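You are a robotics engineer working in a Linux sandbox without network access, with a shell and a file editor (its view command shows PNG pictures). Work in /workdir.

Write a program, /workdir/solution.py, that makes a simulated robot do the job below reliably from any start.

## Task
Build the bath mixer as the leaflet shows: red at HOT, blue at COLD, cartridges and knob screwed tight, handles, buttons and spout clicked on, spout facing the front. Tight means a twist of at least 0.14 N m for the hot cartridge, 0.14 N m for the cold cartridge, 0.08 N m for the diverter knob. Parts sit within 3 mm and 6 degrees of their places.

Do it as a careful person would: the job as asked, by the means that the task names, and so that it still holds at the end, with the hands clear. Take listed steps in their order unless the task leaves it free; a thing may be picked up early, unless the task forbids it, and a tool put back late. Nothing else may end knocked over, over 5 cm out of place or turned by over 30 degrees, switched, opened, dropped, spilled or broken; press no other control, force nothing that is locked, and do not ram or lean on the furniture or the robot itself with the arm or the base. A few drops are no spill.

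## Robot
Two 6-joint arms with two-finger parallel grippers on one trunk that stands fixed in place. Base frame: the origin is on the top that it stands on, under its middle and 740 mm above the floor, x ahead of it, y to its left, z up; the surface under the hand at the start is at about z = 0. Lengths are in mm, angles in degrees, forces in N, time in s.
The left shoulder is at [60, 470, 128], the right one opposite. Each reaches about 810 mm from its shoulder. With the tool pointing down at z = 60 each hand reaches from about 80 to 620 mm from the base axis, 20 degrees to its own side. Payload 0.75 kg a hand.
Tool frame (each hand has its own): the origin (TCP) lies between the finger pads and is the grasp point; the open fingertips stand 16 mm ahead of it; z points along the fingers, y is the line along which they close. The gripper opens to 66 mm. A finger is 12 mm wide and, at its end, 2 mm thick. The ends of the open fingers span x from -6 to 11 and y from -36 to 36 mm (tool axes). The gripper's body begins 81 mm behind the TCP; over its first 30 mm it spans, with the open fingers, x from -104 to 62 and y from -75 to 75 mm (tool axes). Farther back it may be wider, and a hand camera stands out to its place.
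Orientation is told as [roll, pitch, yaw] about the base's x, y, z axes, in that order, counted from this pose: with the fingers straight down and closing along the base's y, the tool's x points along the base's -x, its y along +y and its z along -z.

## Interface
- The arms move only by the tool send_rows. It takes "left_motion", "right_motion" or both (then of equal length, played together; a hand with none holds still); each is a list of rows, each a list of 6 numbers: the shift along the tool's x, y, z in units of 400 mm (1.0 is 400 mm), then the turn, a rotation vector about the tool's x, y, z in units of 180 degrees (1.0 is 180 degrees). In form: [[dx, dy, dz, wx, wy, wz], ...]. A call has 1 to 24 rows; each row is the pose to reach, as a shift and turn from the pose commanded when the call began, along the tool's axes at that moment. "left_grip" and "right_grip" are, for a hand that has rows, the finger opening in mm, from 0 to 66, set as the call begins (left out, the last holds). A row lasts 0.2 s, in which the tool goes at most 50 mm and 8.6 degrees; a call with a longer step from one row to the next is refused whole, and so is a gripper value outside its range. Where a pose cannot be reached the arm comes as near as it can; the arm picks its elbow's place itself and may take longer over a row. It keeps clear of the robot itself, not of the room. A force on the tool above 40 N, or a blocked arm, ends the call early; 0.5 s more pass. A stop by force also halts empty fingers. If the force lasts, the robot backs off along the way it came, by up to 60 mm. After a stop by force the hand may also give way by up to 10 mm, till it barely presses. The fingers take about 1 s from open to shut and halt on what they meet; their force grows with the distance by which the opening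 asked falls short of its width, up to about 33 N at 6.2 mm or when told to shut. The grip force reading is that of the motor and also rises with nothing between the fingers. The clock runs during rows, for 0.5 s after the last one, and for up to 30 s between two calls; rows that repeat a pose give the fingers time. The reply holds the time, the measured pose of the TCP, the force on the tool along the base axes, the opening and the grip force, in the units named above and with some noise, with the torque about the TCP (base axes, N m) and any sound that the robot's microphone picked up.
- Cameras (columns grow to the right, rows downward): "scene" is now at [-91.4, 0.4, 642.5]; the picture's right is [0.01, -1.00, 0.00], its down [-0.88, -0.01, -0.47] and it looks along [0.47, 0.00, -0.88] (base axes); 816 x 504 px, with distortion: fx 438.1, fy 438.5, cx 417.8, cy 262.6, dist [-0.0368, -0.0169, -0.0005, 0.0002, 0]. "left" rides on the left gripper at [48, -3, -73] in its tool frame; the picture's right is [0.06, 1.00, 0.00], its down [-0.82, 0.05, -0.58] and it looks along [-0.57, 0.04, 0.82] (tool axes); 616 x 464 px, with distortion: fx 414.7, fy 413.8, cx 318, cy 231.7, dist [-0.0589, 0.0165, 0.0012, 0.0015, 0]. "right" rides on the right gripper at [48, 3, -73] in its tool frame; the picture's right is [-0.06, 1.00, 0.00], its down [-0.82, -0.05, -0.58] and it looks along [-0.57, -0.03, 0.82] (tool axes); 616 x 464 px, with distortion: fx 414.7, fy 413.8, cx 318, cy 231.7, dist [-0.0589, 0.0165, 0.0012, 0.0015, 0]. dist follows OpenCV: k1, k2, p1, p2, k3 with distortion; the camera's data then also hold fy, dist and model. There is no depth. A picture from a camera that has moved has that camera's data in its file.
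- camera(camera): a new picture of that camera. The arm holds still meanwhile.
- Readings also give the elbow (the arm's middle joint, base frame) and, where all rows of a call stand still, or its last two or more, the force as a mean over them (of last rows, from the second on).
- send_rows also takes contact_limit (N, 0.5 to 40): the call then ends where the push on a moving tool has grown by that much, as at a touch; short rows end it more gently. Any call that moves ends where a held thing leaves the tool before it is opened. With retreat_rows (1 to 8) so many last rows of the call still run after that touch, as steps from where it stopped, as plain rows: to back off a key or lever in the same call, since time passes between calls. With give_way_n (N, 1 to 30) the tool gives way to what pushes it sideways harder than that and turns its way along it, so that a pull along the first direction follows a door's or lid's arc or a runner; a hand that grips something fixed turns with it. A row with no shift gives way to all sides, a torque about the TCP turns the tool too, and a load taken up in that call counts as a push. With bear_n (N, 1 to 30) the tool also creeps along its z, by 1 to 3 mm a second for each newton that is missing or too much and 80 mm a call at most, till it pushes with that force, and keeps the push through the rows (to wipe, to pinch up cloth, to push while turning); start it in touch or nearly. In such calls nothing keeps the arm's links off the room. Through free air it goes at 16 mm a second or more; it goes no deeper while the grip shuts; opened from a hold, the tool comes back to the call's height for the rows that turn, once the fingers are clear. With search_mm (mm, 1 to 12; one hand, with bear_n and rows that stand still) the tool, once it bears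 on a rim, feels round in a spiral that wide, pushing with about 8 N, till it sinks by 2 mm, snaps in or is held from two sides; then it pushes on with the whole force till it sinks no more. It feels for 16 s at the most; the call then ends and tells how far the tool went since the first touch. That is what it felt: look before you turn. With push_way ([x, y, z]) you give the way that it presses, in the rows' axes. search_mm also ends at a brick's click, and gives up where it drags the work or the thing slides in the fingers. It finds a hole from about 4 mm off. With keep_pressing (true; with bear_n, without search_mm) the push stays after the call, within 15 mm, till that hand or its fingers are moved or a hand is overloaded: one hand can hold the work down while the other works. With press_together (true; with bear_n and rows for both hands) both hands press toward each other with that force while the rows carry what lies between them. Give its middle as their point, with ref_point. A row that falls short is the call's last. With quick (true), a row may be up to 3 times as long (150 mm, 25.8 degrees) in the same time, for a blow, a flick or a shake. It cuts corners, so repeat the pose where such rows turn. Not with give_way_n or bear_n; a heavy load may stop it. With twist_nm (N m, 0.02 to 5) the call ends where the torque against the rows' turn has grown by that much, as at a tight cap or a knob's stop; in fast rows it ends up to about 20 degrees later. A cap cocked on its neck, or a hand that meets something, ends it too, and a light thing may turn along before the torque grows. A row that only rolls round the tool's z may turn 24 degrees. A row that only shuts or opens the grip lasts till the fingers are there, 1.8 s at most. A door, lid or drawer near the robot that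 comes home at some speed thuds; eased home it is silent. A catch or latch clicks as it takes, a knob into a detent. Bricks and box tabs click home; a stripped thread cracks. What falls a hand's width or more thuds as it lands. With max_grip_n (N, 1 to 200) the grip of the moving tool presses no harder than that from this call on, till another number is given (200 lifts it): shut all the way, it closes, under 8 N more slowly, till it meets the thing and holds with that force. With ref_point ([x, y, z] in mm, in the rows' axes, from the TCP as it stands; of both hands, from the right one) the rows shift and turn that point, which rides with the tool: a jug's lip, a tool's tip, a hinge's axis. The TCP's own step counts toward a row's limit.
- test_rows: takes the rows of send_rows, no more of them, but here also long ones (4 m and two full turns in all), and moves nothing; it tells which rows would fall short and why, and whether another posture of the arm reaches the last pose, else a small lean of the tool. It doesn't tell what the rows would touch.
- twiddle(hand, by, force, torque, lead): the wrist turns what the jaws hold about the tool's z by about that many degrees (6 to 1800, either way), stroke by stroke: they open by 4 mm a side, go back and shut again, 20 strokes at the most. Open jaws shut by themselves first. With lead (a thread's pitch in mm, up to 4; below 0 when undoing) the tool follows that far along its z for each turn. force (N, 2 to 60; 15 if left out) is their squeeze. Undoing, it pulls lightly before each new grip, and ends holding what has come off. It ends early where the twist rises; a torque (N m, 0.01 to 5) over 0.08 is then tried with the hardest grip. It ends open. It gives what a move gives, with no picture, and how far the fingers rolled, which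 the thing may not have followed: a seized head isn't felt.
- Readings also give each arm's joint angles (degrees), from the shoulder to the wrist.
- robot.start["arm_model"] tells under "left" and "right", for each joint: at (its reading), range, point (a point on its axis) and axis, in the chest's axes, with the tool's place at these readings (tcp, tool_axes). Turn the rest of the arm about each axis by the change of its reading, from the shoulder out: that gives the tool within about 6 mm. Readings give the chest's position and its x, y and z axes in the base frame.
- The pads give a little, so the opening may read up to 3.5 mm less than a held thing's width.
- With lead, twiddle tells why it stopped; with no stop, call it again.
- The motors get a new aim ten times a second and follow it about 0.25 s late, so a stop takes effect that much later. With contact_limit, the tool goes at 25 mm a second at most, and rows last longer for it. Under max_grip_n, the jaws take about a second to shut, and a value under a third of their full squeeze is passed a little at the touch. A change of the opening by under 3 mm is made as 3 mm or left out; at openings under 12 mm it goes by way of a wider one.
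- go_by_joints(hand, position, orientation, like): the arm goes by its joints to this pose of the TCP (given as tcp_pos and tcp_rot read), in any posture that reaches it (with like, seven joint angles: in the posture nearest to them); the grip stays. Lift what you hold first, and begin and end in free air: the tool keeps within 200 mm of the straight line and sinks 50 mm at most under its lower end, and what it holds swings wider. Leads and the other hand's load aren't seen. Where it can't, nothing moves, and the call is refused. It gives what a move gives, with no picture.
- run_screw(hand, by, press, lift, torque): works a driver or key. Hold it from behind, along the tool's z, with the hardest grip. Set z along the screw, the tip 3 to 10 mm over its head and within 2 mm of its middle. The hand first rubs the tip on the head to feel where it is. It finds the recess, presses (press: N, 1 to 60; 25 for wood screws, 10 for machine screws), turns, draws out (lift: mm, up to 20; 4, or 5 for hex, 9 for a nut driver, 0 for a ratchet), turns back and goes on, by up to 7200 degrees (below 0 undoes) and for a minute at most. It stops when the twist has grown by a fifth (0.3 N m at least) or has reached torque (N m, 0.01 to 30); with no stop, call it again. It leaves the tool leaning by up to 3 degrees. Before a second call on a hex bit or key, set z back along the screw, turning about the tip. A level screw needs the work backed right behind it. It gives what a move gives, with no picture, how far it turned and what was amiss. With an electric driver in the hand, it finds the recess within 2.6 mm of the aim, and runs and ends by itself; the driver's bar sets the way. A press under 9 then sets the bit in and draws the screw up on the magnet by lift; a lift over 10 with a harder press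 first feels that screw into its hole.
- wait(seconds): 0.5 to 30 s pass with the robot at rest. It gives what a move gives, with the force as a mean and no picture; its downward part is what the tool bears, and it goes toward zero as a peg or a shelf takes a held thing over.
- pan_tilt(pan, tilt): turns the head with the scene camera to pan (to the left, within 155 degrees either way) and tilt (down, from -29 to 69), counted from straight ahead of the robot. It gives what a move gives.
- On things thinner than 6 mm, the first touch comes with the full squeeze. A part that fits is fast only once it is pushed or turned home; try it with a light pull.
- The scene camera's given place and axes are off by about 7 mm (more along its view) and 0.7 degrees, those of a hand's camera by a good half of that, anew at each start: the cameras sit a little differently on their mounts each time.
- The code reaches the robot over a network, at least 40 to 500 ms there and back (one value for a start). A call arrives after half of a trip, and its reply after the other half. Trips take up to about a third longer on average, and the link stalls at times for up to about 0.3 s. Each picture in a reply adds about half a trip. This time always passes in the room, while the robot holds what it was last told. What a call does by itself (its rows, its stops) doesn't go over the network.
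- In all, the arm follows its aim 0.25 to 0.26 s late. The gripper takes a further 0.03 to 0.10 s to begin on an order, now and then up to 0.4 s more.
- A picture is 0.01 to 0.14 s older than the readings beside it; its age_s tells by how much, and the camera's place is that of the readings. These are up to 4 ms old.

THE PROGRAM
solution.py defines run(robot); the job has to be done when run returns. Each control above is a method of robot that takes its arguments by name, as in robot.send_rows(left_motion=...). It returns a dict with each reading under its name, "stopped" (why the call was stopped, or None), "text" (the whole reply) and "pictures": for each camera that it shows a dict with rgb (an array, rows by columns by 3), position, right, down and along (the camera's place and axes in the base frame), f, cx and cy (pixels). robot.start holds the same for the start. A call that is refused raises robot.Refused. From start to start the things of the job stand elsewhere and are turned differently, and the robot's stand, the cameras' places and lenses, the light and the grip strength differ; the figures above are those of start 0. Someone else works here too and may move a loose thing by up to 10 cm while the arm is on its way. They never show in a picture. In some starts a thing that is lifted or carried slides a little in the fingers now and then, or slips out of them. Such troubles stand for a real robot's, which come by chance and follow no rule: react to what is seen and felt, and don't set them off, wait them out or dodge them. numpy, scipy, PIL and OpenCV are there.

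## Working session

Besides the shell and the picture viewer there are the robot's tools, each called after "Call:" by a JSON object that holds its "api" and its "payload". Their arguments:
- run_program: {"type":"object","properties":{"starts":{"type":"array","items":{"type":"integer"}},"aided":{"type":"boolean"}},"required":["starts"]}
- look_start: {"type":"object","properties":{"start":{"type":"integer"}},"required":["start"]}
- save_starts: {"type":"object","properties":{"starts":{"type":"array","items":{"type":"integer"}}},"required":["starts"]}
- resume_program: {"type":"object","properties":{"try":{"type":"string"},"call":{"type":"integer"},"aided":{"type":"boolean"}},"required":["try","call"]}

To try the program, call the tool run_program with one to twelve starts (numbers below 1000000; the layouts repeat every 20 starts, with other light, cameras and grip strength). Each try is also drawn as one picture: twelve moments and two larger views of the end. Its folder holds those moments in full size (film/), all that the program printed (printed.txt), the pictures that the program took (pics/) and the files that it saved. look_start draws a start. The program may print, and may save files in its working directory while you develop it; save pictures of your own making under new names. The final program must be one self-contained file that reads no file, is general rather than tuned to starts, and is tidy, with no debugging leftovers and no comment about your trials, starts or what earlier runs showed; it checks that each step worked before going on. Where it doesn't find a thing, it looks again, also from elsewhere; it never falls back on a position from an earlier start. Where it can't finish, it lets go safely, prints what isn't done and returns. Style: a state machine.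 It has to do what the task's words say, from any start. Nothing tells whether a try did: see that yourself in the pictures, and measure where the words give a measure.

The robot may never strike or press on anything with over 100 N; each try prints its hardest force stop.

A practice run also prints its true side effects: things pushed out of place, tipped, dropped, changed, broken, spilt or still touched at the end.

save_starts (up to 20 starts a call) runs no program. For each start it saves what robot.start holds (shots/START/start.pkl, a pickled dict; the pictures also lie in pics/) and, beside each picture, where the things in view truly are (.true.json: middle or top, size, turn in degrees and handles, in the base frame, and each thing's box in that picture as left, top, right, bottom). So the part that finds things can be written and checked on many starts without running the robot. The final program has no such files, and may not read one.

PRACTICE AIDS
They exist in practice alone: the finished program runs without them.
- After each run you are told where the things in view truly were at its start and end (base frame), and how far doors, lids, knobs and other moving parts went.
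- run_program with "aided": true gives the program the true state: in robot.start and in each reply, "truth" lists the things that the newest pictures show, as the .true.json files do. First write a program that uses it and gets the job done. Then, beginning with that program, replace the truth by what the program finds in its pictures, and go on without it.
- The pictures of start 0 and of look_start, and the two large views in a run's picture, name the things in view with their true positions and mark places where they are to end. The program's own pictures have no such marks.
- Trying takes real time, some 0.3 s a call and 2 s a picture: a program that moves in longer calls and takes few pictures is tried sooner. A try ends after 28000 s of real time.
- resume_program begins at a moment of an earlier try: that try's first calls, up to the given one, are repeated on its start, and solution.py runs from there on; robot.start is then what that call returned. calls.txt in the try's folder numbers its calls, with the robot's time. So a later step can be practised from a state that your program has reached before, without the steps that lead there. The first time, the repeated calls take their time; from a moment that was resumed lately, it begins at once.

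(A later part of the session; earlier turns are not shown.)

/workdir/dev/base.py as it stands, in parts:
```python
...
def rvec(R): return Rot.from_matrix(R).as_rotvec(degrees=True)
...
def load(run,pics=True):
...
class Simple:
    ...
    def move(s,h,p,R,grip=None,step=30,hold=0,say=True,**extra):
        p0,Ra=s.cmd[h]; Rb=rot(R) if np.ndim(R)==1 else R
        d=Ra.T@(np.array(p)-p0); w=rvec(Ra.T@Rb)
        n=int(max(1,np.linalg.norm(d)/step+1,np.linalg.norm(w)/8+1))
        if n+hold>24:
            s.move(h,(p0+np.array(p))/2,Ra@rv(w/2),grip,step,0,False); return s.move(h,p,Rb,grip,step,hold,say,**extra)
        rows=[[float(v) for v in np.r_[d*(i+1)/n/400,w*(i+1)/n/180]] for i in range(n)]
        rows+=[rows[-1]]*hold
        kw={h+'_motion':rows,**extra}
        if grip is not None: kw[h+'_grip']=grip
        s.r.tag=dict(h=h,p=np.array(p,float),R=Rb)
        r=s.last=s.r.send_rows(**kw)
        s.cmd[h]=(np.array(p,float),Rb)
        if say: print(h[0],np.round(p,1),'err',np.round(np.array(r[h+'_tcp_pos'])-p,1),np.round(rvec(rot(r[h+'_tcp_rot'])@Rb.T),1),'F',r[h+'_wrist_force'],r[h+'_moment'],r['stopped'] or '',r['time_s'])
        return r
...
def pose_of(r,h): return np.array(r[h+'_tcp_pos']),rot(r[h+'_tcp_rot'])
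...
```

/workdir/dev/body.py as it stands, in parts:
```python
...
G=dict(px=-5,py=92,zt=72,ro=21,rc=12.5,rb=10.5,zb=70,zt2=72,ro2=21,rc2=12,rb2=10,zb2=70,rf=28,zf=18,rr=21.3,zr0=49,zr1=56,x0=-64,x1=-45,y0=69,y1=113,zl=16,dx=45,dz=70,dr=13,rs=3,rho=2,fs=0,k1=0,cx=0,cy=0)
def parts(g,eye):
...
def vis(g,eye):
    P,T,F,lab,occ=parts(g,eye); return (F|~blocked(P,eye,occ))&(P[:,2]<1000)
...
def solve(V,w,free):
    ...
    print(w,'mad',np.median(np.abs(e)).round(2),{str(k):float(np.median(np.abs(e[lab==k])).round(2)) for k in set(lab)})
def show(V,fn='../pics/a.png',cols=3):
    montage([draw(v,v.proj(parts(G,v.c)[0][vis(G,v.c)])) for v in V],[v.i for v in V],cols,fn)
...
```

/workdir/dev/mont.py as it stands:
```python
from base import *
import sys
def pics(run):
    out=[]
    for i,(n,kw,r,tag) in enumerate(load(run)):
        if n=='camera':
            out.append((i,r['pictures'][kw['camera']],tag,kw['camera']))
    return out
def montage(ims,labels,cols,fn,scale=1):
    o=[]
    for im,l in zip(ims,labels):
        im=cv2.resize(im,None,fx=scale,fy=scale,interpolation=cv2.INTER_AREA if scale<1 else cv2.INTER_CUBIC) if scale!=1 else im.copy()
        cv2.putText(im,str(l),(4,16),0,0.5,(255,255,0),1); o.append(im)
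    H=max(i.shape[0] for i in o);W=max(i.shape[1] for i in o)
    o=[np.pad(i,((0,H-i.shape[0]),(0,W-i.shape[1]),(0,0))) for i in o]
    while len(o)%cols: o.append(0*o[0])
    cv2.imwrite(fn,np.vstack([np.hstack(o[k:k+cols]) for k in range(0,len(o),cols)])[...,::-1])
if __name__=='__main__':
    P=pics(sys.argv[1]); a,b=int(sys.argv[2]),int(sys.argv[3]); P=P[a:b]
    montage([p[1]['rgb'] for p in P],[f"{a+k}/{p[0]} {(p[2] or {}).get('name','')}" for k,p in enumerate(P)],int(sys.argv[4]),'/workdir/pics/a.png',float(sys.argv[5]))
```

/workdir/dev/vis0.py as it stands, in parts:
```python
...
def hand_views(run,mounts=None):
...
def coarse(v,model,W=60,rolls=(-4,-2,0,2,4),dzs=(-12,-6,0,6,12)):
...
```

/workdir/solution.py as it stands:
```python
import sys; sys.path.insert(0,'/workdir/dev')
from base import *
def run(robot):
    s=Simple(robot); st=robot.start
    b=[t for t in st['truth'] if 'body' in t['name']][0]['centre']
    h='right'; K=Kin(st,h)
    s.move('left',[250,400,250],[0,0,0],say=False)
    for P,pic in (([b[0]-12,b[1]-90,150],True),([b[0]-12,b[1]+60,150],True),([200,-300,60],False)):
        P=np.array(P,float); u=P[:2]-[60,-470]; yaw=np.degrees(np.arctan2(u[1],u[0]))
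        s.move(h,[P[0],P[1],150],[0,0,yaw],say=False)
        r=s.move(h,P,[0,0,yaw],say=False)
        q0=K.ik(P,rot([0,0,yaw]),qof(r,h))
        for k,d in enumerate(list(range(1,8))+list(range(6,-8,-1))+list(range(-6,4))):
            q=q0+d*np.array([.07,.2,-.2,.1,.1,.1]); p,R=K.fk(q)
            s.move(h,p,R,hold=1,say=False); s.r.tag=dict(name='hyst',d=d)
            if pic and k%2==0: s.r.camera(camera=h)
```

Call:
{"api": "run_program", "payload": {"starts": [0,6], "aided": true}}

```text
start 0: the program ran to its end; ended at 113 s after 132 calls; force stops 0; side effects: none; picture: runs/006_start0/film.png
truly, at the start (base frame, mm): valve seat middle [215.0, 263.0, 6.0], turned 162.0 degrees; valve shroud middle [194.0, 44.0, 14.0], turned 112.0 degrees; valve seat middle [307.0, 92.0, 6.0], turned -126.0 degrees; valve shroud middle [171.0, -77.0, 14.0], turned 25.0 degrees; spout collar middle [205.0, -167.0, 6.0], turned 15.0 degrees; hot cartridge middle [308.0, 306.0, 35.0], turned -97.0 degrees; hot cross handle middle [128.0, 258.0, 14.0], turned -54.0 degrees; hot index button middle [295.0, 202.0, 20.0], turned -97.0 degrees; cold cartridge middle [301.0, 252.0, 35.0], turned -97.0 degrees; cold cross handle middle [175.0, 145.0, 14.0], turned -108.0 degrees; cold index button middle [289.0, 158.0, 20.0], turned -97.0 degrees; bath spout middle [325.0, -335.0, 62.0], turned -108.0 degrees; diverter knob middle [219.0, -390.0, 15.0], turned -146.0 degrees; bath mixer body middle [320.0, -100.0, 42.0], turned -90.0 degrees; cartridge block middle [298.0, 232.0, 9.0], turned -97.0 degrees; spout block middle [327.0, -336.0, 36.0], turned -108.0 degrees
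truly, at the end (base frame, mm): valve seat middle [215.0, 263.0, 6.0], turned 162.0 degrees; valve shroud middle [194.0, 44.0, 14.0], turned 112.0 degrees; valve seat middle [307.0, 92.0, 6.0], turned -126.0 degrees; valve shroud middle [171.0, -77.0, 14.0], turned 25.0 degrees; spout collar middle [205.0, -167.0, 6.0], turned 15.0 degrees; hot cartridge middle [308.0, 306.0, 35.0], turned -97.0 degrees; hot cross handle middle [128.0, 258.0, 14.0], turned -54.0 degrees; hot index button middle [295.0, 202.0, 20.0], turned -97.0 degrees; cold cartridge middle [301.0, 252.0, 35.0], turned -97.0 degrees; cold cross handle middle [175.0, 145.0, 14.0], turned -108.0 degrees; cold index button middle [289.0, 158.0, 20.0], turned -97.0 degrees; bath spout middle [325.0, -335.0, 62.0], turned -108.0 degrees; diverter knob middle [219.0, -390.0, 15.0], turned -146.0 degrees; spout block middle [327.0, -336.0, 36.0], turned -108.0 degrees; bath mixer body middle [320.0, -100.0, 42.0], turned -90.0 degrees; cartridge block middle [298.0, 232.0, 9.0], turned -97.0 degrees

start 6: the program ran to its end; ended at 110 s after 132 calls; force stops 0; side effects: none; picture: runs/006_start6/film.png
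truly, at the start (base frame, mm): valve seat middle [306.0, 327.0, 6.0], turned -149.0 degrees; valve shroud middle [180.0, -134.0, 14.0], turned 84.0 degrees; valve seat middle [148.0, 172.0, 6.0], turned -118.0 degrees; valve shroud middle [523.0, 301.0, 14.0], turned 156.0 degrees; spout collar middle [179.0, -214.0, 6.0], turned 40.0 degrees; hot cartridge middle [351.0, 253.0, 35.0], turned -95.0 degrees; hot cross handle middle [190.0, 275.0, 14.0], turned -93.0 degrees; hot index button middle [341.0, 148.0, 20.0], turned -95.0 degrees; cold cartridge middle [345.0, 198.0, 35.0], turned -95.0 degrees; cold cross handle middle [237.0, 138.0, 14.0], turned 43.0 degrees; cold index button middle [337.0, 104.0, 20.0], turned -95.0 degrees; bath spout middle [390.0, -349.0, 62.0], turned -97.0 degrees; diverter knob middle [121.0, -313.0, 15.0], turned -113.0 degrees; bath mixer body middle [320.0, -100.0, 42.0], turned -90.0 degrees; cartridge block middle [344.0, 178.0, 9.0], turned -95.0 degrees; mixer leaflet middle [554.0, 23.0, 133.0], turned -89.0 degrees
truly, at the end (base frame, mm): valve seat middle [306.0, 327.0, 6.0], turned -149.0 degrees; valve shroud middle [180.0, -134.0, 14.0], turned 84.0 degrees; valve seat middle [148.0, 172.0, 6.0], turned -118.0 degrees; valve shroud middle [523.0, 301.0, 14.0], turned 156.0 degrees; spout collar middle [179.0, -214.0, 6.0], turned 40.0 degrees; hot cartridge middle [351.0, 253.0, 35.0], turned -95.0 degrees; hot cross handle middle [190.0, 275.0, 14.0], turned -93.0 degrees; hot index button middle [341.0, 148.0, 20.0], turned -95.0 degrees; cold cartridge middle [345.0, 198.0, 35.0], turned -95.0 degrees; cold cross handle middle [237.0, 138.0, 14.0], turned 43.0 degrees; cold index button middle [337.0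, 104.0, 20.0], turned -95.0 degrees; bath spout middle [390.0, -349.0, 62.0], turned -97.0 degrees; diverter knob middle [121.0, -313.0, 15.0], turned -113.0 degrees; spout block middle [392.0, -349.0, 36.0], turned -97.0 degrees; bath mixer body middle [320.0, -100.0, 42.0], turned -90.0 degrees; cartridge block middle [344.0, 178.0, 9.0], turned -95.0 degrees
```

```bash
cd /workdir/dev; cat > bodyfit.py <<'E'
from body import *
G.update(px=-12.5,py=90,zt=78,ro=20.9,rc=12,rb=10.5,zb=76.5,zt2=78,ro2=20.6,rc2=12,rb2=10.5,zb2=76.5,rf=27,zf=25.8,rr=21.15,zr0=58,zr1=64,x0=-66.5,x1=-48.5,y0=68,y1=112.1,zl=22.2,dx=42.5,dz=69,dr=12,rs=2.92,rho=3.3)
import io,contextlib
def fitbody(v,b):
    b=np.array([b[0],b[1],0.]); v.c=v.c-b
    def model(eye):
        P,T,F,lab,_=parts(G,eye); ok=vis(G,eye); return P[ok],T[ok]
    s=coarse(v,model,70)
    with contextlib.redirect_stdout(io.StringIO()):
        for w in (8,5,3,2): solve([v],w,[])
    Rt=v.R@v.mount[0].T; return v.c+b-Rt@v.mount[1],Rt,s
E
cat > a2.py <<'E'
from bodyfit import *
for run in ('../runs/006_start0','../runs/006_start6'):
    L=load(run,False); st=L[0][2]; h='right'; K=Kin(st,h); b=[t for t in st['truth'] if 'body' in t['name']][0]['centre']
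    V={v.i:v for v in hand_views(run)}; rows=[]
    for i,(n,kw,r,tag) in enumerate(L):
        if n!='send_rows' or tag['h']!=h or len(kw['right_motion'])!=2+(np.linalg.norm(kw['right_motion'][0][:3])>1): continue
        q=K.ik(*pose_of(r,h),qof(r,h)); qc=K.ik(tag['p'],tag['R'],q); e=np.full(12,np.nan)
        if i+1 in V:
            pt,Rt,s=fitbody(V[i+1],b); p,R=pose_of(r,h); e=np.r_[pt-p,rvec(Rt@R.T),K.ik(pt,Rt,q)-q]
        rows.append(np.r_[qc,q,e])
    A=np.array(rows); np.save('/tmp/h%s.npy'%run[-1],A); print(A.shape)
im=np.full((6*160,1800,3),255,np.uint8)
for s,f in enumerate('06'):
    A=np.load('/tmp/h%s.npy'%f); A=A[-93:]
    for k in range(3):
        B=A[31*k:31*k+31]
        for j in range(6):
            x0=(s*3+k)*300; y0=j*160+80; c=B[:,j]-B[:,j].mean(); q=B[:,6+j]-B[:,6+j].mean(); t=q+B[:,18+j]-np.nanmean(B[:,18+j]) if k<2 else q*np.nan
            sc=70/np.abs(c).max()
            for y,col in ((c,(0,0,0)),(q,(0,0,255)),(t,(255,0,0))):
                ok=np.isfinite(y); cv2.polylines(im,[np.c_[x0+np.arange(31)*9,y0-y*sc][ok].astype(np.int32)],False,col,1,cv2.LINE_AA)
            cv2.putText(im,'j%d amp %.2f'%(j,np.abs(c).max()),(x0+100,y0-65),0,.4,(0,0,0))
        if k<2: print(f,k,B[0,6:12],'mean',np.nanmean(B[:,12:],0),'std',np.nanstd(B[:,12:],0))
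cv2.imwrite('../pics/a.png',im)
E
python3 a2.py
```

```text
(93, 24)
(93, 24)
0 0 [48.52  5.73 98.31  0.1  77.61 -0.04] mean [ 2.26  9.95 -1.93 -0.38 -4.61  2.38  2.71  0.    0.46 -3.91 -3.11  1.37] std [0.46 0.14 0.4  0.06 0.44 0.04 0.25 0.18 0.31 0.38 0.37 0.38]
0 1 [59.92 28.9  63.26  0.2  88.79 -0.32] mean [-0.71 13.03 -3.25  0.4  -4.82  1.73  2.4   0.42  0.   -4.04 -3.06  0.96] std [0.13 0.11 0.16 0.05 0.02 0.09 0.02 0.04 0.08 0.02 0.07 0.06]
6 0 [48.65  5.35 98.54 -0.01 77.56 -0.09] mean [-1.56 -3.66  0.3   1.79  3.77  1.81 -2.29  0.16 -0.14  3.94  1.4  -4.98] std [0.13 0.11 0.16 0.03 0.03 0.04 0.03 0.02 0.02 0.03 0.03 0.04]
6 1 [60.05 28.82 63.18 -0.01 88.95 -0.2 ] mean [-1.33 -5.48  1.57  0.89  4.   -0.52 -1.76 -0.25  0.23  3.85  1.34 -1.35] std [1.47 0.61 0.35 0.21 0.06 2.56 0.18 0.18 0.34 0.12 0.27 2.75]
```

View /workdir/pics/a.png

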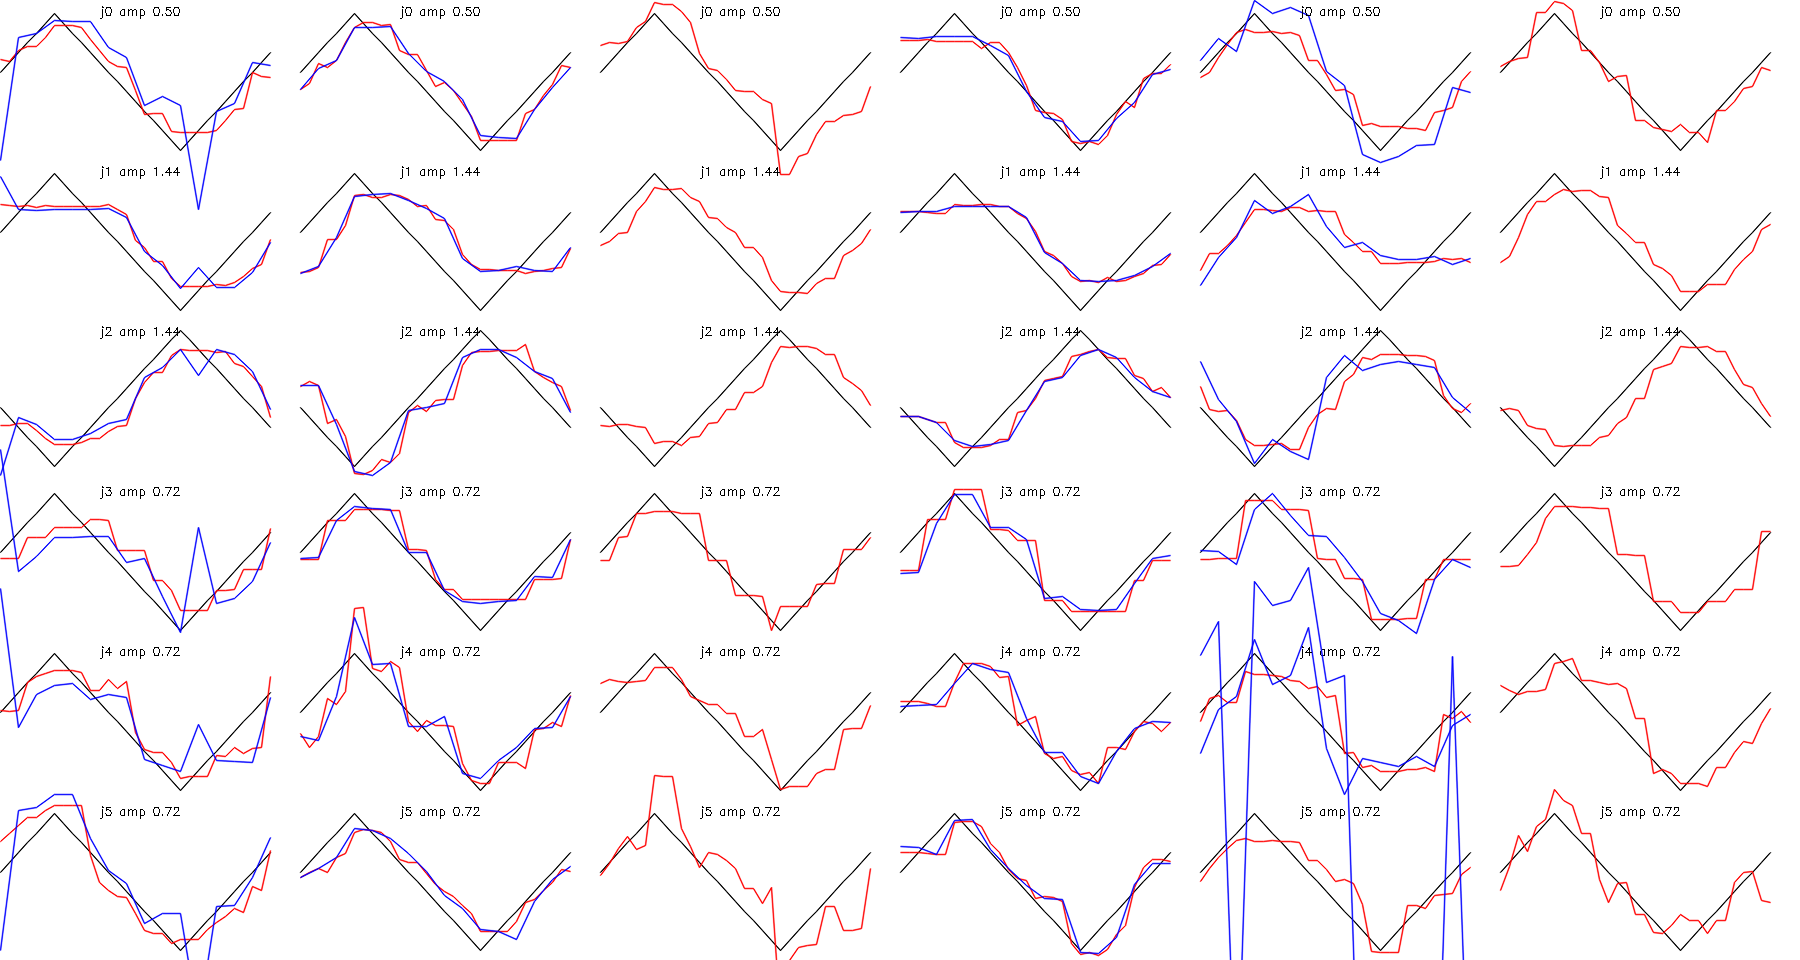

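```bash
mkdir -p /workdir/dev/src; cd /workdir/dev/src
cat > 00_head.py <<'E'
"""Builds the bath mixer of the leaflet with two soft arms and three cameras.

Lengths are in mm and angles in degrees. Things are found by fitting their outlines to the edges
in a picture. The mixer body is the gauge for everything else: it corrects the head camera and
calibrates both arms. The job itself is the state machine in class Job, at the end.
"""
from dataclasses import dataclass, field
from enum import Enum, auto
from functools import lru_cache

import cv2
import numpy as np
from scipy.optimize import least_squares
E
cat > 10_geometry.py <<'E'
# ---------------------------------------------------------------- geometry

X, Y, Z = np.eye(3)
DOWN = np.diag([-1.0, 1.0, -1.0])


def norm(v):
    return float(np.linalg.norm(v))


def unit(v):
    return np.asarray(v, float) / (norm(v) + 1e-12)


def wrap(angle, period=360.0):
    return (angle + period / 2) % period - period / 2


def heading(v):
    return float(np.degrees(np.arctan2(v[1], v[0])))


def angle_between(a, b):
    return float(np.degrees(np.arccos(np.clip(unit(a) @ unit(b), -1, 1))))


def rotation(vector):
    """The matrix of a rotation vector."""
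    return cv2.Rodrigues(np.radians(np.asarray(vector, float)))[0]


def rotation_vector(matrix):
    skew = np.array([matrix[2, 1] - matrix[1, 2], matrix[0, 2] - matrix[2, 0],
                     matrix[1, 0] - matrix[0, 1]]) / 2
    cosine = (np.trace(matrix) - 1) / 2
    if cosine < -0.99:
        return np.degrees(cv2.Rodrigues(matrix)[0].ravel())
    return unit(skew) * np.degrees(np.arctan2(norm(skew), cosine))


def turn_onto(a, b):
    """The smallest rotation that takes direction a to direction b."""
    return rotation(unit(np.cross(a, b)) * angle_between(a, b))


def orthonormal(matrix):
    u, _, vt = np.linalg.svd(np.asarray(matrix, float))
    return u @ vt


class Pose:
    """A position p and axes R (columns)."""

    def __init__(self, p=(0, 0, 0), R=np.eye(3)):
        self.p = np.array(p, float)
        self.R = np.array(R, float)

    @staticmethod
    def upright(p, yaw=0.0):
        return Pose(p, rotation(yaw * Z))

    def __matmul__(self, other):
        return Pose(self.p + self.R @ other.p, self.R @ other.R)

    def __call__(self, points):
        return np.asarray(points, float) @ self.R.T + self.p

    def inv(self):
        return Pose(-self.R.T @ self.p, self.R.T)

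    def shifted(self, by):
        return Pose(self.p + by, self.R)

    def turned(self, R, about):
        return Pose(about + R @ (self.p - about), R @ self.R)

    def toward(self, other, share):
        turn = rotation_vector(other.R @ self.R.T)
        return Pose(self.p + share * (other.p - self.p), rotation(share * turn) @ self.R)

    @property
    def yaw(self):
        return heading(self.R[:, 0])

    @property
    def tilt(self):
        return angle_between(self.R[:, 2], Z)


@dataclass
class Rod:
    """A solid cylinder from a to b."""
    a: np.ndarray
    b: np.ndarray
    r: float

    def __post_init__(self):
        self.a, self.b = np.array(self.a, float), np.array(self.b, float)
        self.length = norm(self.b - self.a)
        self.axis = (self.b - self.a) / self.length

    @staticmethod
    def post(r, z0, z1, x=0.0, y=0.0):
        return Rod([x, y, z0], [x, y, z1], r)

    def at(self, pose):
        return Rod(pose(self.a), pose(self.b), self.r)

    def distance(self, points):
        along = (points - self.a) @ self.axis
        off = np.linalg.norm(points - self.a - along[:, None] * self.axis, axis=1) - self.r
        out = np.abs(along - self.length / 2) - self.length / 2
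        return np.hypot(np.maximum(off, 0), np.maximum(out, 0)) + np.minimum(np.maximum(off, out), 0)

    def hides(self, points, eye):
        """Which of the points lie behind the rod, seen from the eye."""
        sight = eye - points
        sight /= np.linalg.norm(sight, axis=1)[:, None]
        height, climb = (points - self.a) @ self.axis, sight @ self.axis
        start = points - self.a - height[:, None] * self.axis
        across = sight - climb[:, None] * self.axis
        a, b = (across ** 2).sum(1) + 1e-12, (start * across).sum(1)
        root = np.sqrt(np.maximum(b * b - a * ((start ** 2).sum(1) - self.r ** 2), 0))
        climb = np.where(np.abs(climb) < 1e-9, 1e-9, climb)
        ends = np.sort([-height / climb, (self.length - height) / climb], axis=0)
        enter = np.maximum(np.maximum((-b - root) / a, ends[0]), 0)
        return np.minimum((-b + root) / a, ends[1]) - enter > 1.5


@dataclass
class Box:
    """A solid box with its middle at pose."""
    pose: Pose
    half: tuple

    def at(self, pose):
        return Box(pose @ self.pose, self.half)

    def distance(self, points):
        out = np.abs((points - self.pose.p) @ self.pose.R) - self.half
        return np.linalg.norm(np.maximum(out, 0), axis=1) + np.minimum(out.max(1), 0)

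    def hides(self, points, eye):
        start = (points - self.pose.p) @ self.pose.R
        sight = (eye - points) @ self.pose.R
        sight /= np.linalg.norm(sight, axis=1)[:, None]
        sight = np.where(np.abs(sight) < 1e-9, 1e-9, sight)
        ends = np.sort([(-start - self.half) / sight, (self.half - start) / sight], axis=0)
        return ends[1].min(1) - np.maximum(ends[0].max(1), 0) > 1.5


# A curve is an array with a point and its tangent in each row.

def circle(r, z, count=40, x=0.0, y=0.0):
    a = (np.arange(count) + 0.5) * 2 * np.pi / count
    return np.c_[x + r * np.cos(a), y + r * np.sin(a), z + 0 * a, -np.sin(a), np.cos(a), 0 * a]


def line(a, b, count=10, trim=0.08):
    a, b = np.array(a, float), np.array(b, float)
    share = np.linspace(trim, 1 - trim, count)[:, None]
    return np.c_[a + share * (b - a), np.tile(unit(b - a), (count, 1))]


def polygon(corners, count=8, trim=0.12):
    return np.vstack([line(a, b, count, trim) for a, b in zip(corners, np.roll(corners, -1, 0))])


def flanks(rod, eye, count=6, end_r=None):
    """The two lines that bound a rod (with end_r, a cone) for the eye."""
    to_eye = eye - rod.a
    to_eye = to_eye - rod.axis * (to_eye @ rod.axis)
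    near = min(rod.r / (norm(to_eye) + 1e-9), 0.99)
    side = np.cross(rod.axis, unit(to_eye)) * np.sqrt(1 - near * near)
    spokes = [near * unit(to_eye) + sign * side for sign in (1, -1)]
    return np.vstack([line(rod.a + rod.r * s, rod.b + (end_r or rod.r) * s, count, 0.12) for s in spokes])


def placed(curve, pose):
    return np.c_[pose(curve[:, :3]), curve[:, 3:] @ pose.R.T]


def seen_past(curve, solids, eye):
    """The part of a curve that the solids do not hide."""
    for solid in solids:
        curve = curve[~solid.hides(curve[:, :3], eye)]
    return curve
E
cat > 20_vision.py <<'E'
# ---------------------------------------------------------------- pictures and outline fitting

DIRECTIONS = 12


class View:
    """A picture with the pose of its camera (x right, y down, z along)."""

    def __init__(self, picture):
        self.rgb = np.asarray(picture["rgb"])
        self.height, self.width = self.rgb.shape[:2]
        self.smooth = cv2.GaussianBlur(self.rgb.astype(np.float32), (0, 0), 0.8)
        axes = np.array([picture["right"], picture["down"], picture["along"]], float).T
        self.pose = Pose(picture["position"], orthonormal(axes))
        self.focal = np.array([picture["f"], picture.get("fy", picture["f"])], float)
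        self.centre = np.array([picture["cx"], picture["cy"]], float) - 0.5
        self.dist = np.array(picture.get("dist", np.zeros(5)), float)
        self.clear = np.ones((self.height, self.width), bool)
        self._energy = None

    @property
    def eye(self):
        return self.pose.p

    def project(self, points):
        local = (np.asarray(points, float) - self.pose.p) @ self.pose.R
        depth = np.maximum(local[..., 2], 1.0)
        x, y = np.clip(local[..., 0] / depth, -1.6, 1.6), np.clip(local[..., 1] / depth, -1.6, 1.6)
        r2 = np.minimum(x * x + y * y, 2.0)
        k1, k2, p1, p2, k3 = self.dist
        radial = 1 + r2 * (k1 + r2 * (k2 + r2 * k3))
        bent = [x * radial + 2 * p1 * x * y + p2 * (r2 + 2 * x * x),
                y * radial + p1 * (r2 + 2 * y * y) + 2 * p2 * x * y]
        return np.stack(bent, -1) * self.focal + self.centre

    def rays(self, pixels):
        flat = (np.array(pixels, float).reshape(-1, 1, 2) - self.centre) / self.focal
        flat = cv2.undistortPoints(flat, np.eye(3), self.dist).reshape(-1, 2)
        return np.c_[flat, np.ones(len(flat))] @ self.pose.R.T

    def on_level(self, pixels, z):
        """Where the rays of these pixels meet the level z."""
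        rays = self.rays(pixels)
        return self.eye + rays * ((z - self.eye[2]) / np.minimum(rays[:, 2], -1e-3))[:, None]

    def scale(self, point):
        """Pixels to a mm at that point."""
        return self.focal[0] / max((point - self.eye) @ self.pose.R[:, 2], 20.0)

    def shows(self, pixels, margin=3):
        inside = ((pixels > margin) & (pixels < np.array([self.width, self.height]) - 1 - margin)).all(1)
        column, row = np.round(pixels[inside]).astype(int).T
        inside[inside] = self.clear[row, column]
        return inside

    def colours(self, points):
        """The colours of those of the points that are in view."""
        pixels = self.project(points).reshape(-1, 2)
        column, row = np.round(pixels[self.shows(pixels, 1)]).astype(int).T
        return self.smooth[row, column]

    def trace(self, curve):
        """The pixels of a curve and its normals there."""
        pixels = self.project(curve[:, :3])
        along = self.project(curve[:, :3] + 0.1 * curve[:, 3:]) - pixels
        along /= np.linalg.norm(along, axis=1)[:, None] + 1e-12
        return pixels, np.c_[along[:, 1], -along[:, 0]]

    def energy(self):
        """For each direction a map, from 0 to 1, of how clearly an edge runs across it."""
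        if self._energy is None:
            gx, gy = cv2.Sobel(self.smooth, -1, 1, 0) / 8, cv2.Sobel(self.smooth, -1, 0, 1) / 8
            xx, xy, yy = [cv2.transform(m, np.ones((1, 3)) / 3) for m in (gx * gx, gx * gy, gy * gy)]
            maps = []
            for a in np.arange(DIRECTIONS) * np.pi / DIRECTIONS:
                c, s = float(np.cos(a)), float(np.sin(a))
                across = np.maximum(xx * c * c + 2 * xy * c * s + yy * s * s, 0)
                edge = np.maximum(np.sqrt(across) - 2 * np.sqrt(np.maximum(xx + yy - across, 0)) - 0.5, 0)
                maps.append(edge / (edge + 3) * self.clear)
            self._energy = maps
        return self._energy

    def nearest_edges(self, pixels, normals, reach):
        """The offset along each normal to the likeliest edge within reach, and its strength."""
        steps = np.arange(-reach - 1, reach + 1.01, 0.5)
        along = np.c_[-normals[:, 1], normals[:, 0]]
        profile = 0
        for aside in (-1, 0, 1):
            at = (pixels + aside * along)[:, None] + steps[None, :, None] * normals[:, None]
            profile = profile + cv2.remap(self.smooth, at.astype(np.float32), None, cv2.INTER_CUBIC,
                                          borderMode=cv2.BORDER_REPLICATE) / 3
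        slope = np.sqrt(((profile[:, 2:] - profile[:, :-2]) ** 2).mean(2))
        before, here, after = slope[:, :-2], slope[:, 1:-1], slope[:, 2:]
        steps = steps[2:-2]
        peaks = here * ((here >= before) & (here > after))
        merit = peaks / (peaks + 4) * np.exp(-0.5 * (steps / (0.7 * reach)) ** 2)
        best = np.arange(len(pixels)), merit.argmax(1)
        bend = np.minimum(before[best] - 2 * here[best] + after[best], -1e-6)
        return steps[best[1]] + np.clip(0.25 * (before[best] - after[best]) / bend, -0.5, 0.5), peaks[best]


@dataclass
class Fit:
    """A fitted pose, the share of the outline that lies on edges, and how firm the fit is."""
    pose: Pose
    support: float = 0.0
    count: int = 0
    information: np.ndarray = None


def direction_bins(normals):
    return np.round(np.arctan2(normals[:, 1], normals[:, 0]) * DIRECTIONS / np.pi).astype(int) % DIRECTIONS


def outline_at(view, outline, pose, screens=()):
    return seen_past(placed(outline(pose.inv()(view.eye)), pose), screens, view.eye)


def search(view, outline, guesses, reach, screens=(), blur=1.5, keep=1):
    """Slides each guessed pose up to reach pixels over the picture; gives the best poses."""
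    reach = int(reach)
    size, pad = 2 * reach + 1, 2 * reach
    maps = [np.pad(cv2.GaussianBlur(m, (0, 0), blur), pad) for m in view.energy()]
    offsets = np.arange(-reach, reach + 1) / (reach + 1e-9)
    favour = 1 - 0.08 * (offsets[:, None] ** 2 + offsets[None] ** 2)
    found = []
    for guess in guesses:
        curve = outline_at(view, outline, guess, screens)
        pixels, normals = view.trace(curve)
        near = ((pixels > -reach) & (pixels < np.array([view.width, view.height]) - 1 + reach)).all(1)
        if near.sum() < 8:
            continue
        score = np.zeros((size, size), np.float32)
        for (u, v), k in zip(np.round(pixels[near]).astype(int) + reach, direction_bins(normals[near])):
            score += maps[k][v:v + size, u:u + size]
        score *= favour / len(curve)
        middle = curve[near, :3].mean(0)
        depth = (middle - view.eye) @ view.pose.R[:, 2]
        for _ in range(keep):
            v, u = np.unravel_index(score.argmax(), score.shape)
            there = view.eye + view.rays(view.project(middle) + [u - reach, v - reach])[0] * depth
            found.append((float(score[v, u]), guess.shifted(there - middle)))
            score[max(v - 8, 0):v + 9, max(u - 8, 0):u + 9] = 0
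    return [pose for _, pose in sorted(found, key=lambda item: -item[0])[:keep]]


def refine(view, outline, pose, shift, turn, screens=(), reaches=(5, 3, 2), prior=None, pivot=None):
    """Pulls an outline onto the nearest edges.

    shift and turn tell how far the pose may be off the prior, along and about the axes of the
    view's frame; it turns about the pivot.
    """
    prior = prior or pose
    anchor = np.zeros(3) if pivot is None else prior.inv()(pivot)
    stiffness = 1 / np.r_[np.broadcast_to(shift, 3), np.broadcast_to(turn, 3)].clip(1e-3) ** 2
    fit = Fit(pose)
    for reach in reaches:
        curve = outline_at(view, outline, pose, screens)
        pixels, normals = view.trace(curve)
        shown = view.shows(pixels)
        if shown.sum() < 8:
            return Fit(pose)
        points, pixels, normals = pose.inv()(curve[shown, :3]), pixels[shown], normals[shown]
        offsets, strength = view.nearest_edges(pixels, normals, reach)
        edges = pixels + offsets[:, None] * normals
        for _ in range(3):
            world, centre = pose(points), pose(anchor)
            now = view.project(world)
            miss = ((now - edges) * normals).sum(1)
            slope = np.stack([((view.project(world + 0.01 * axis) - now) * normals).sum(1) / 0.01
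                              for axis in (X, Y, Z)], 1)
            jacobian = np.c_[slope, np.radians(np.cross(world - centre, slope))]
            weight = (strength > 2) * strength / (strength + 3) / (1 + (miss / (reach / 4)) ** 2)
            information = jacobian.T @ (jacobian * weight[:, None])
            drift = np.r_[centre - prior(anchor), rotation_vector(pose.R @ prior.R.T)]
            step = -np.linalg.solve(information + np.diag(stiffness),
                                    jacobian.T @ (miss * weight) + stiffness * drift)
            pose = pose.turned(rotation(step[3:]), centre).shifted(step[:3])
        column, row = np.round(edges).astype(int).clip(0, [view.width - 1, view.height - 1]).T
        clarity = np.array([view.energy()[k][v, u] for k, v, u in zip(direction_bins(normals), row, column)])
        fit = Fit(pose, float(np.mean((np.abs(miss) < 1.0) & (clarity > 0.25))), len(miss), information)
    return fit


def nearer_and_farther(view, poses, depths):
    return [pose.shifted(unit(pose.p - view.eye) * depth) for pose in poses for depth in depths]
E
cat > 30_body.py <<'E'
# ---------------------------------------------------------------- the mixer body
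# Its frame lies on the table under the middle of the plate, with x to the back and y to HOT.

PLATE = Box(Pose([0, 0, 11]), (72.5, 150, 11))
PORT_TOP = 78.0
PORTS = {"hot": (-12.5, 90.0), "hub": (-12.5, 0.0), "cold": (-12.5, -90.0)}
DIVERTER, DIVERTER_TOP, STUD_TOP = (42.5, 0.0), 69.0, 83.0
BODY_SOLIDS = [Rod.post(20.9, 22, PORT_TOP, *at) for at in PORTS.values()] + [
    Rod([-12.5, -90, 44], [-12.5, 90, 44], 13), Rod([-12.5, 0, 46], [42.5, 0, 46], 9),
    Rod.post(12, 30, DIVERTER_TOP, *DIVERTER)]


def label_corners(side):
    return np.array([[-66.5, 68 * side, 22.2], [-48.5, 68 * side, 22.2],
                     [-48.5, 112.1 * side, 22.2], [-66.5, 112.1 * side, 22.2]])


def body_outline(eye):
    curves = [circle(12, DIVERTER_TOP, 24, *DIVERTER),
              flanks(Rod.post(2.9, 71, STUD_TOP - 1, *DIVERTER), eye, 4)]
    for name, at in PORTS.items():
        curves += [circle(20.8, PORT_TOP, 40, *at), circle(12, PORT_TOP, 24, *at)]
        if name != "hub":
            curves += [circle(27, 25.8, 40, *at), circle(21.15, 58, 48, *at), circle(21.15, 64, 48, *at),
                       polygon(label_corners(np.sign(at[1])), 7)]
    rounding = 3.3
    for out, along, far, long, count in ((X, Y, 72.5, 150, 28), (-X, Y, 72.5, 150, 28),
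                                         (Y, X, 150, 72.5, 14), (-Y, X, 150, 72.5, 14)):
        if eye @ out < far - 10:
            middle = out * (far - rounding) + Z * (22 - rounding)
            edge = flanks(Rod(middle - along * long * 1.2, middle + along * long * 1.2, rounding), eye, count)
            curves.append(edge[edge[:, :3] @ out > far - rounding])
    bores = [circle(10.5, PORT_TOP - 1.5, 24, *at) for at in PORTS.values()]
    return np.vstack([seen_past(np.vstack(curves), BODY_SOLIDS, eye)] + bores)
E
cat > 40_arm.py <<'E'
# ---------------------------------------------------------------- an arm with its gripper and camera

# Corners of the finger on the tool's +y side, from the plane that it closes to: the near and far
# end of the tip, the tip's outer corner, and one point each up its outer and its far edge.
FINGER = np.array([[9.9, 0.07, 16], [0.13, -0.13, 15.6], [9.9, 1.7, 16], [16.05, 15.2, -15], [-22, 6.05, -45]])
OPEN = 66.0
JOINT_LOW = np.array([-170, -95, 14, -100, 8, -170])
JOINT_HIGH = np.array([170, 66, 172, 100, 122, 170])


def fingers(gap):
    return [(FINGER + [0, gap / 2, 0]) * [1, side, 1] for side in (1, -1)]


def finger_outline(gap):
    curves = []
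    for near, far, outer, outer_up, far_up in fingers(gap):
        curves += [line(near, far, 10, 0.12), line(near, outer, 2, 0.35),
                   line(outer, outer_up, 24, 0.04), line(far, far_up, 24, 0.04)]
    return np.vstack(curves)


class Chain:
    """The arm's kinematics; joints are heading, shoulder, elbow, forearm roll, wrist, tool roll."""

    def __init__(self, model, chest):
        points = np.array(model["point"], float)
        upper = points[3] - points[1]
        self.shoulder = points[1] + np.round(chest)
        self.upper, self.fore = norm(upper), norm(points[5] - points[3])
        self.hand = norm(model["tcp"] - points[5])
        self.crook = angle_between(upper, Z) * np.sign(upper @ np.cross(model["axis"][1], Z)) - model["at"][1]

    def forward(self, q):
        plane = rotation(q[0] * Z)
        upper, fore = plane @ rotation((q[1] + self.crook) * Y), plane @ rotation((q[1] + q[2]) * Y)
        R = fore @ rotation(q[3] * Z) @ rotation(q[4] * Y) @ rotation(q[5] * Z)
        return Pose(self.shoulder + self.upper * upper[:, 2] + self.fore * fore[:, 2] + self.hand * R[:, 2], R)

    def span(self, pose):
        """How far the wrist is from the shoulder."""
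        return norm(pose.p - self.hand * pose.R[:, 2] - self.shoulder)

    def inverse(self, pose):
        """The joints for a pose, with the elbow up; out of reach, those of the stretched arm."""
        wrist = pose.p - self.hand * pose.R[:, 2] - self.shoulder
        cosine = (wrist @ wrist - self.upper ** 2 - self.fore ** 2) / (2 * self.upper * self.fore)
        bend = np.arccos(np.clip(cosine, -1, 1))
        raised = np.arctan2(self.fore * np.sin(bend), self.upper + self.fore * np.cos(bend))
        shoulder = angle_between(wrist, Z) - np.degrees(raised) - self.crook
        elbow = np.degrees(bend) + self.crook
        rest = (rotation(heading(wrist) * Z) @ rotation((shoulder + elbow) * Y)).T @ pose.R
        return np.array([heading(wrist), shoulder, elbow, heading(rest[:, 2]),
                         angle_between(rest[:, 2], Z), heading([-rest[2, 0], rest[2, 1]])])
E
cat > ../build.py <<'E'
import glob,sys,os
d=os.path.dirname(os.path.abspath(__file__))
src='\n\n'.join(open(f).read() for f in sorted(glob.glob(d+'/src/*.py')))
open(d+'/lib.py','w').write(src)
if len(sys.argv)>1:
    if sys.argv[1]=='final': open(d+'/../solution.py','w').write(src)
    else: open(d+'/../solution.py','w').write(src+'\n\n'+open(d+'/'+sys.argv[1]).read())
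E
cd ..; python3 build.py; python3 - <<'E'
from lib import *
import base,pickle
for i in (0,3):
  st=pickle.load(open(f'/workdir/shots/{i}/start.pkl','rb'))
  for h in('left','right'):
    c=Chain(st['arm_model'][h],st['chest position']); P=Pose(*base.pose_of(st,h)); q=c.inverse(P)
    print(c.upper,c.fore,c.hand,c.crook,q,st[h+'_joint angles'],c.forward(q).p-P.p,rotation_vector(c.forward(q).R@P.R.T))
L=base.load('../runs/005_start3',False)
for n,kw,r,t in L[100:134:4]:
    if n=='send_rows': print(c.inverse(Pose(*base.pose_of(r,'right'))),r['right_joint angles'])
E
```

```text
305.90199410922446 299.99658331387707 199.72428495303217 11.22734734789451 [-51.63  15.85  62.86  -0.1  102.13 -51.34] [51.6, 15.9, 0.0, 62.8, 0.1, 102.2, 51.3] [ 0. -0. -0.] [-0. -0.  0.]
305.9107549596777 299.9671482012655 199.73887954026375 11.225035544048662 [ 61.27  23.39  51.36   0.18 106.38  61.02] [61.3, 23.4, 0.0, 51.3, 0.2, 106.4, 61.0] [ 0.  0. -0.] [ 0. -0. -0.]
305.83567483209015 299.9700151681831 199.7157480020041 11.23030636879749 [-15.45 -17.7   99.55   0.13  98.81 -15.53] [15.4, -17.7, 0.0, 99.5, -0.1, 98.9, 15.4] [ 0. -0. -0.] [-0. -0. -0.]
305.87425520955503 300.00553328230467 199.72653804639987 11.228699694661561 [ 0.06 -3.78 99.35 -0.1  85.33 -0.23] [0.1, -3.8, 0.0, 99.3, -0.1, 85.4, -0.2] [ 0.  0. -0.] [-0.  0. -0.]
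[  -5.93  -19.68  140.55   40.26   60.36 -101.54] [-5.9, -19.7, 0.0, 140.6, 40.2, 60.3, -101.6]
[55.69 20.7  63.77 -0.01 96.73 -0.61] [55.7, 20.7, 0.0, 63.8, -0.1, 96.7, -0.6]
[55.69 22.93 81.7  -0.11 76.07 -0.49] [55.7, 22.9, 0.0, 81.7, -0.1, 76.1, -0.5]
[ 55.69  22.92  80.79  -0.08  78.21 -30.08] [55.7, 23.0, 0.0, 80.7, -0.2, 78.3, -30.1]
[ 79.39   8.5  110.94 -40.54  57.78  94.61] [79.4, 8.5, 0.0, 111.0, -40.5, 57.8, 94.6]
[ 61.32  49.32  16.28  -0.22 115.2   -0.07] [61.3, 49.6, 0.0, 15.7, -0.2, 115.6, -0.1]
[61.21 40.62 56.45 -0.21 84.73 -0.17] [61.2, 40.6, 0.0, 56.4, -0.2, 84.8, -0.2]
[ 61.25  40.68  53.68  -0.3   87.77 -29.82] [61.2, 40.7, 0.0, 53.6, -0.3, 87.8, -29.9]
[ 80.85  21.36  94.44 -39.12  58.39  88.71] [80.9, 21.3, 0.0, 94.5, -39.0, 58.4, 88.6]
```

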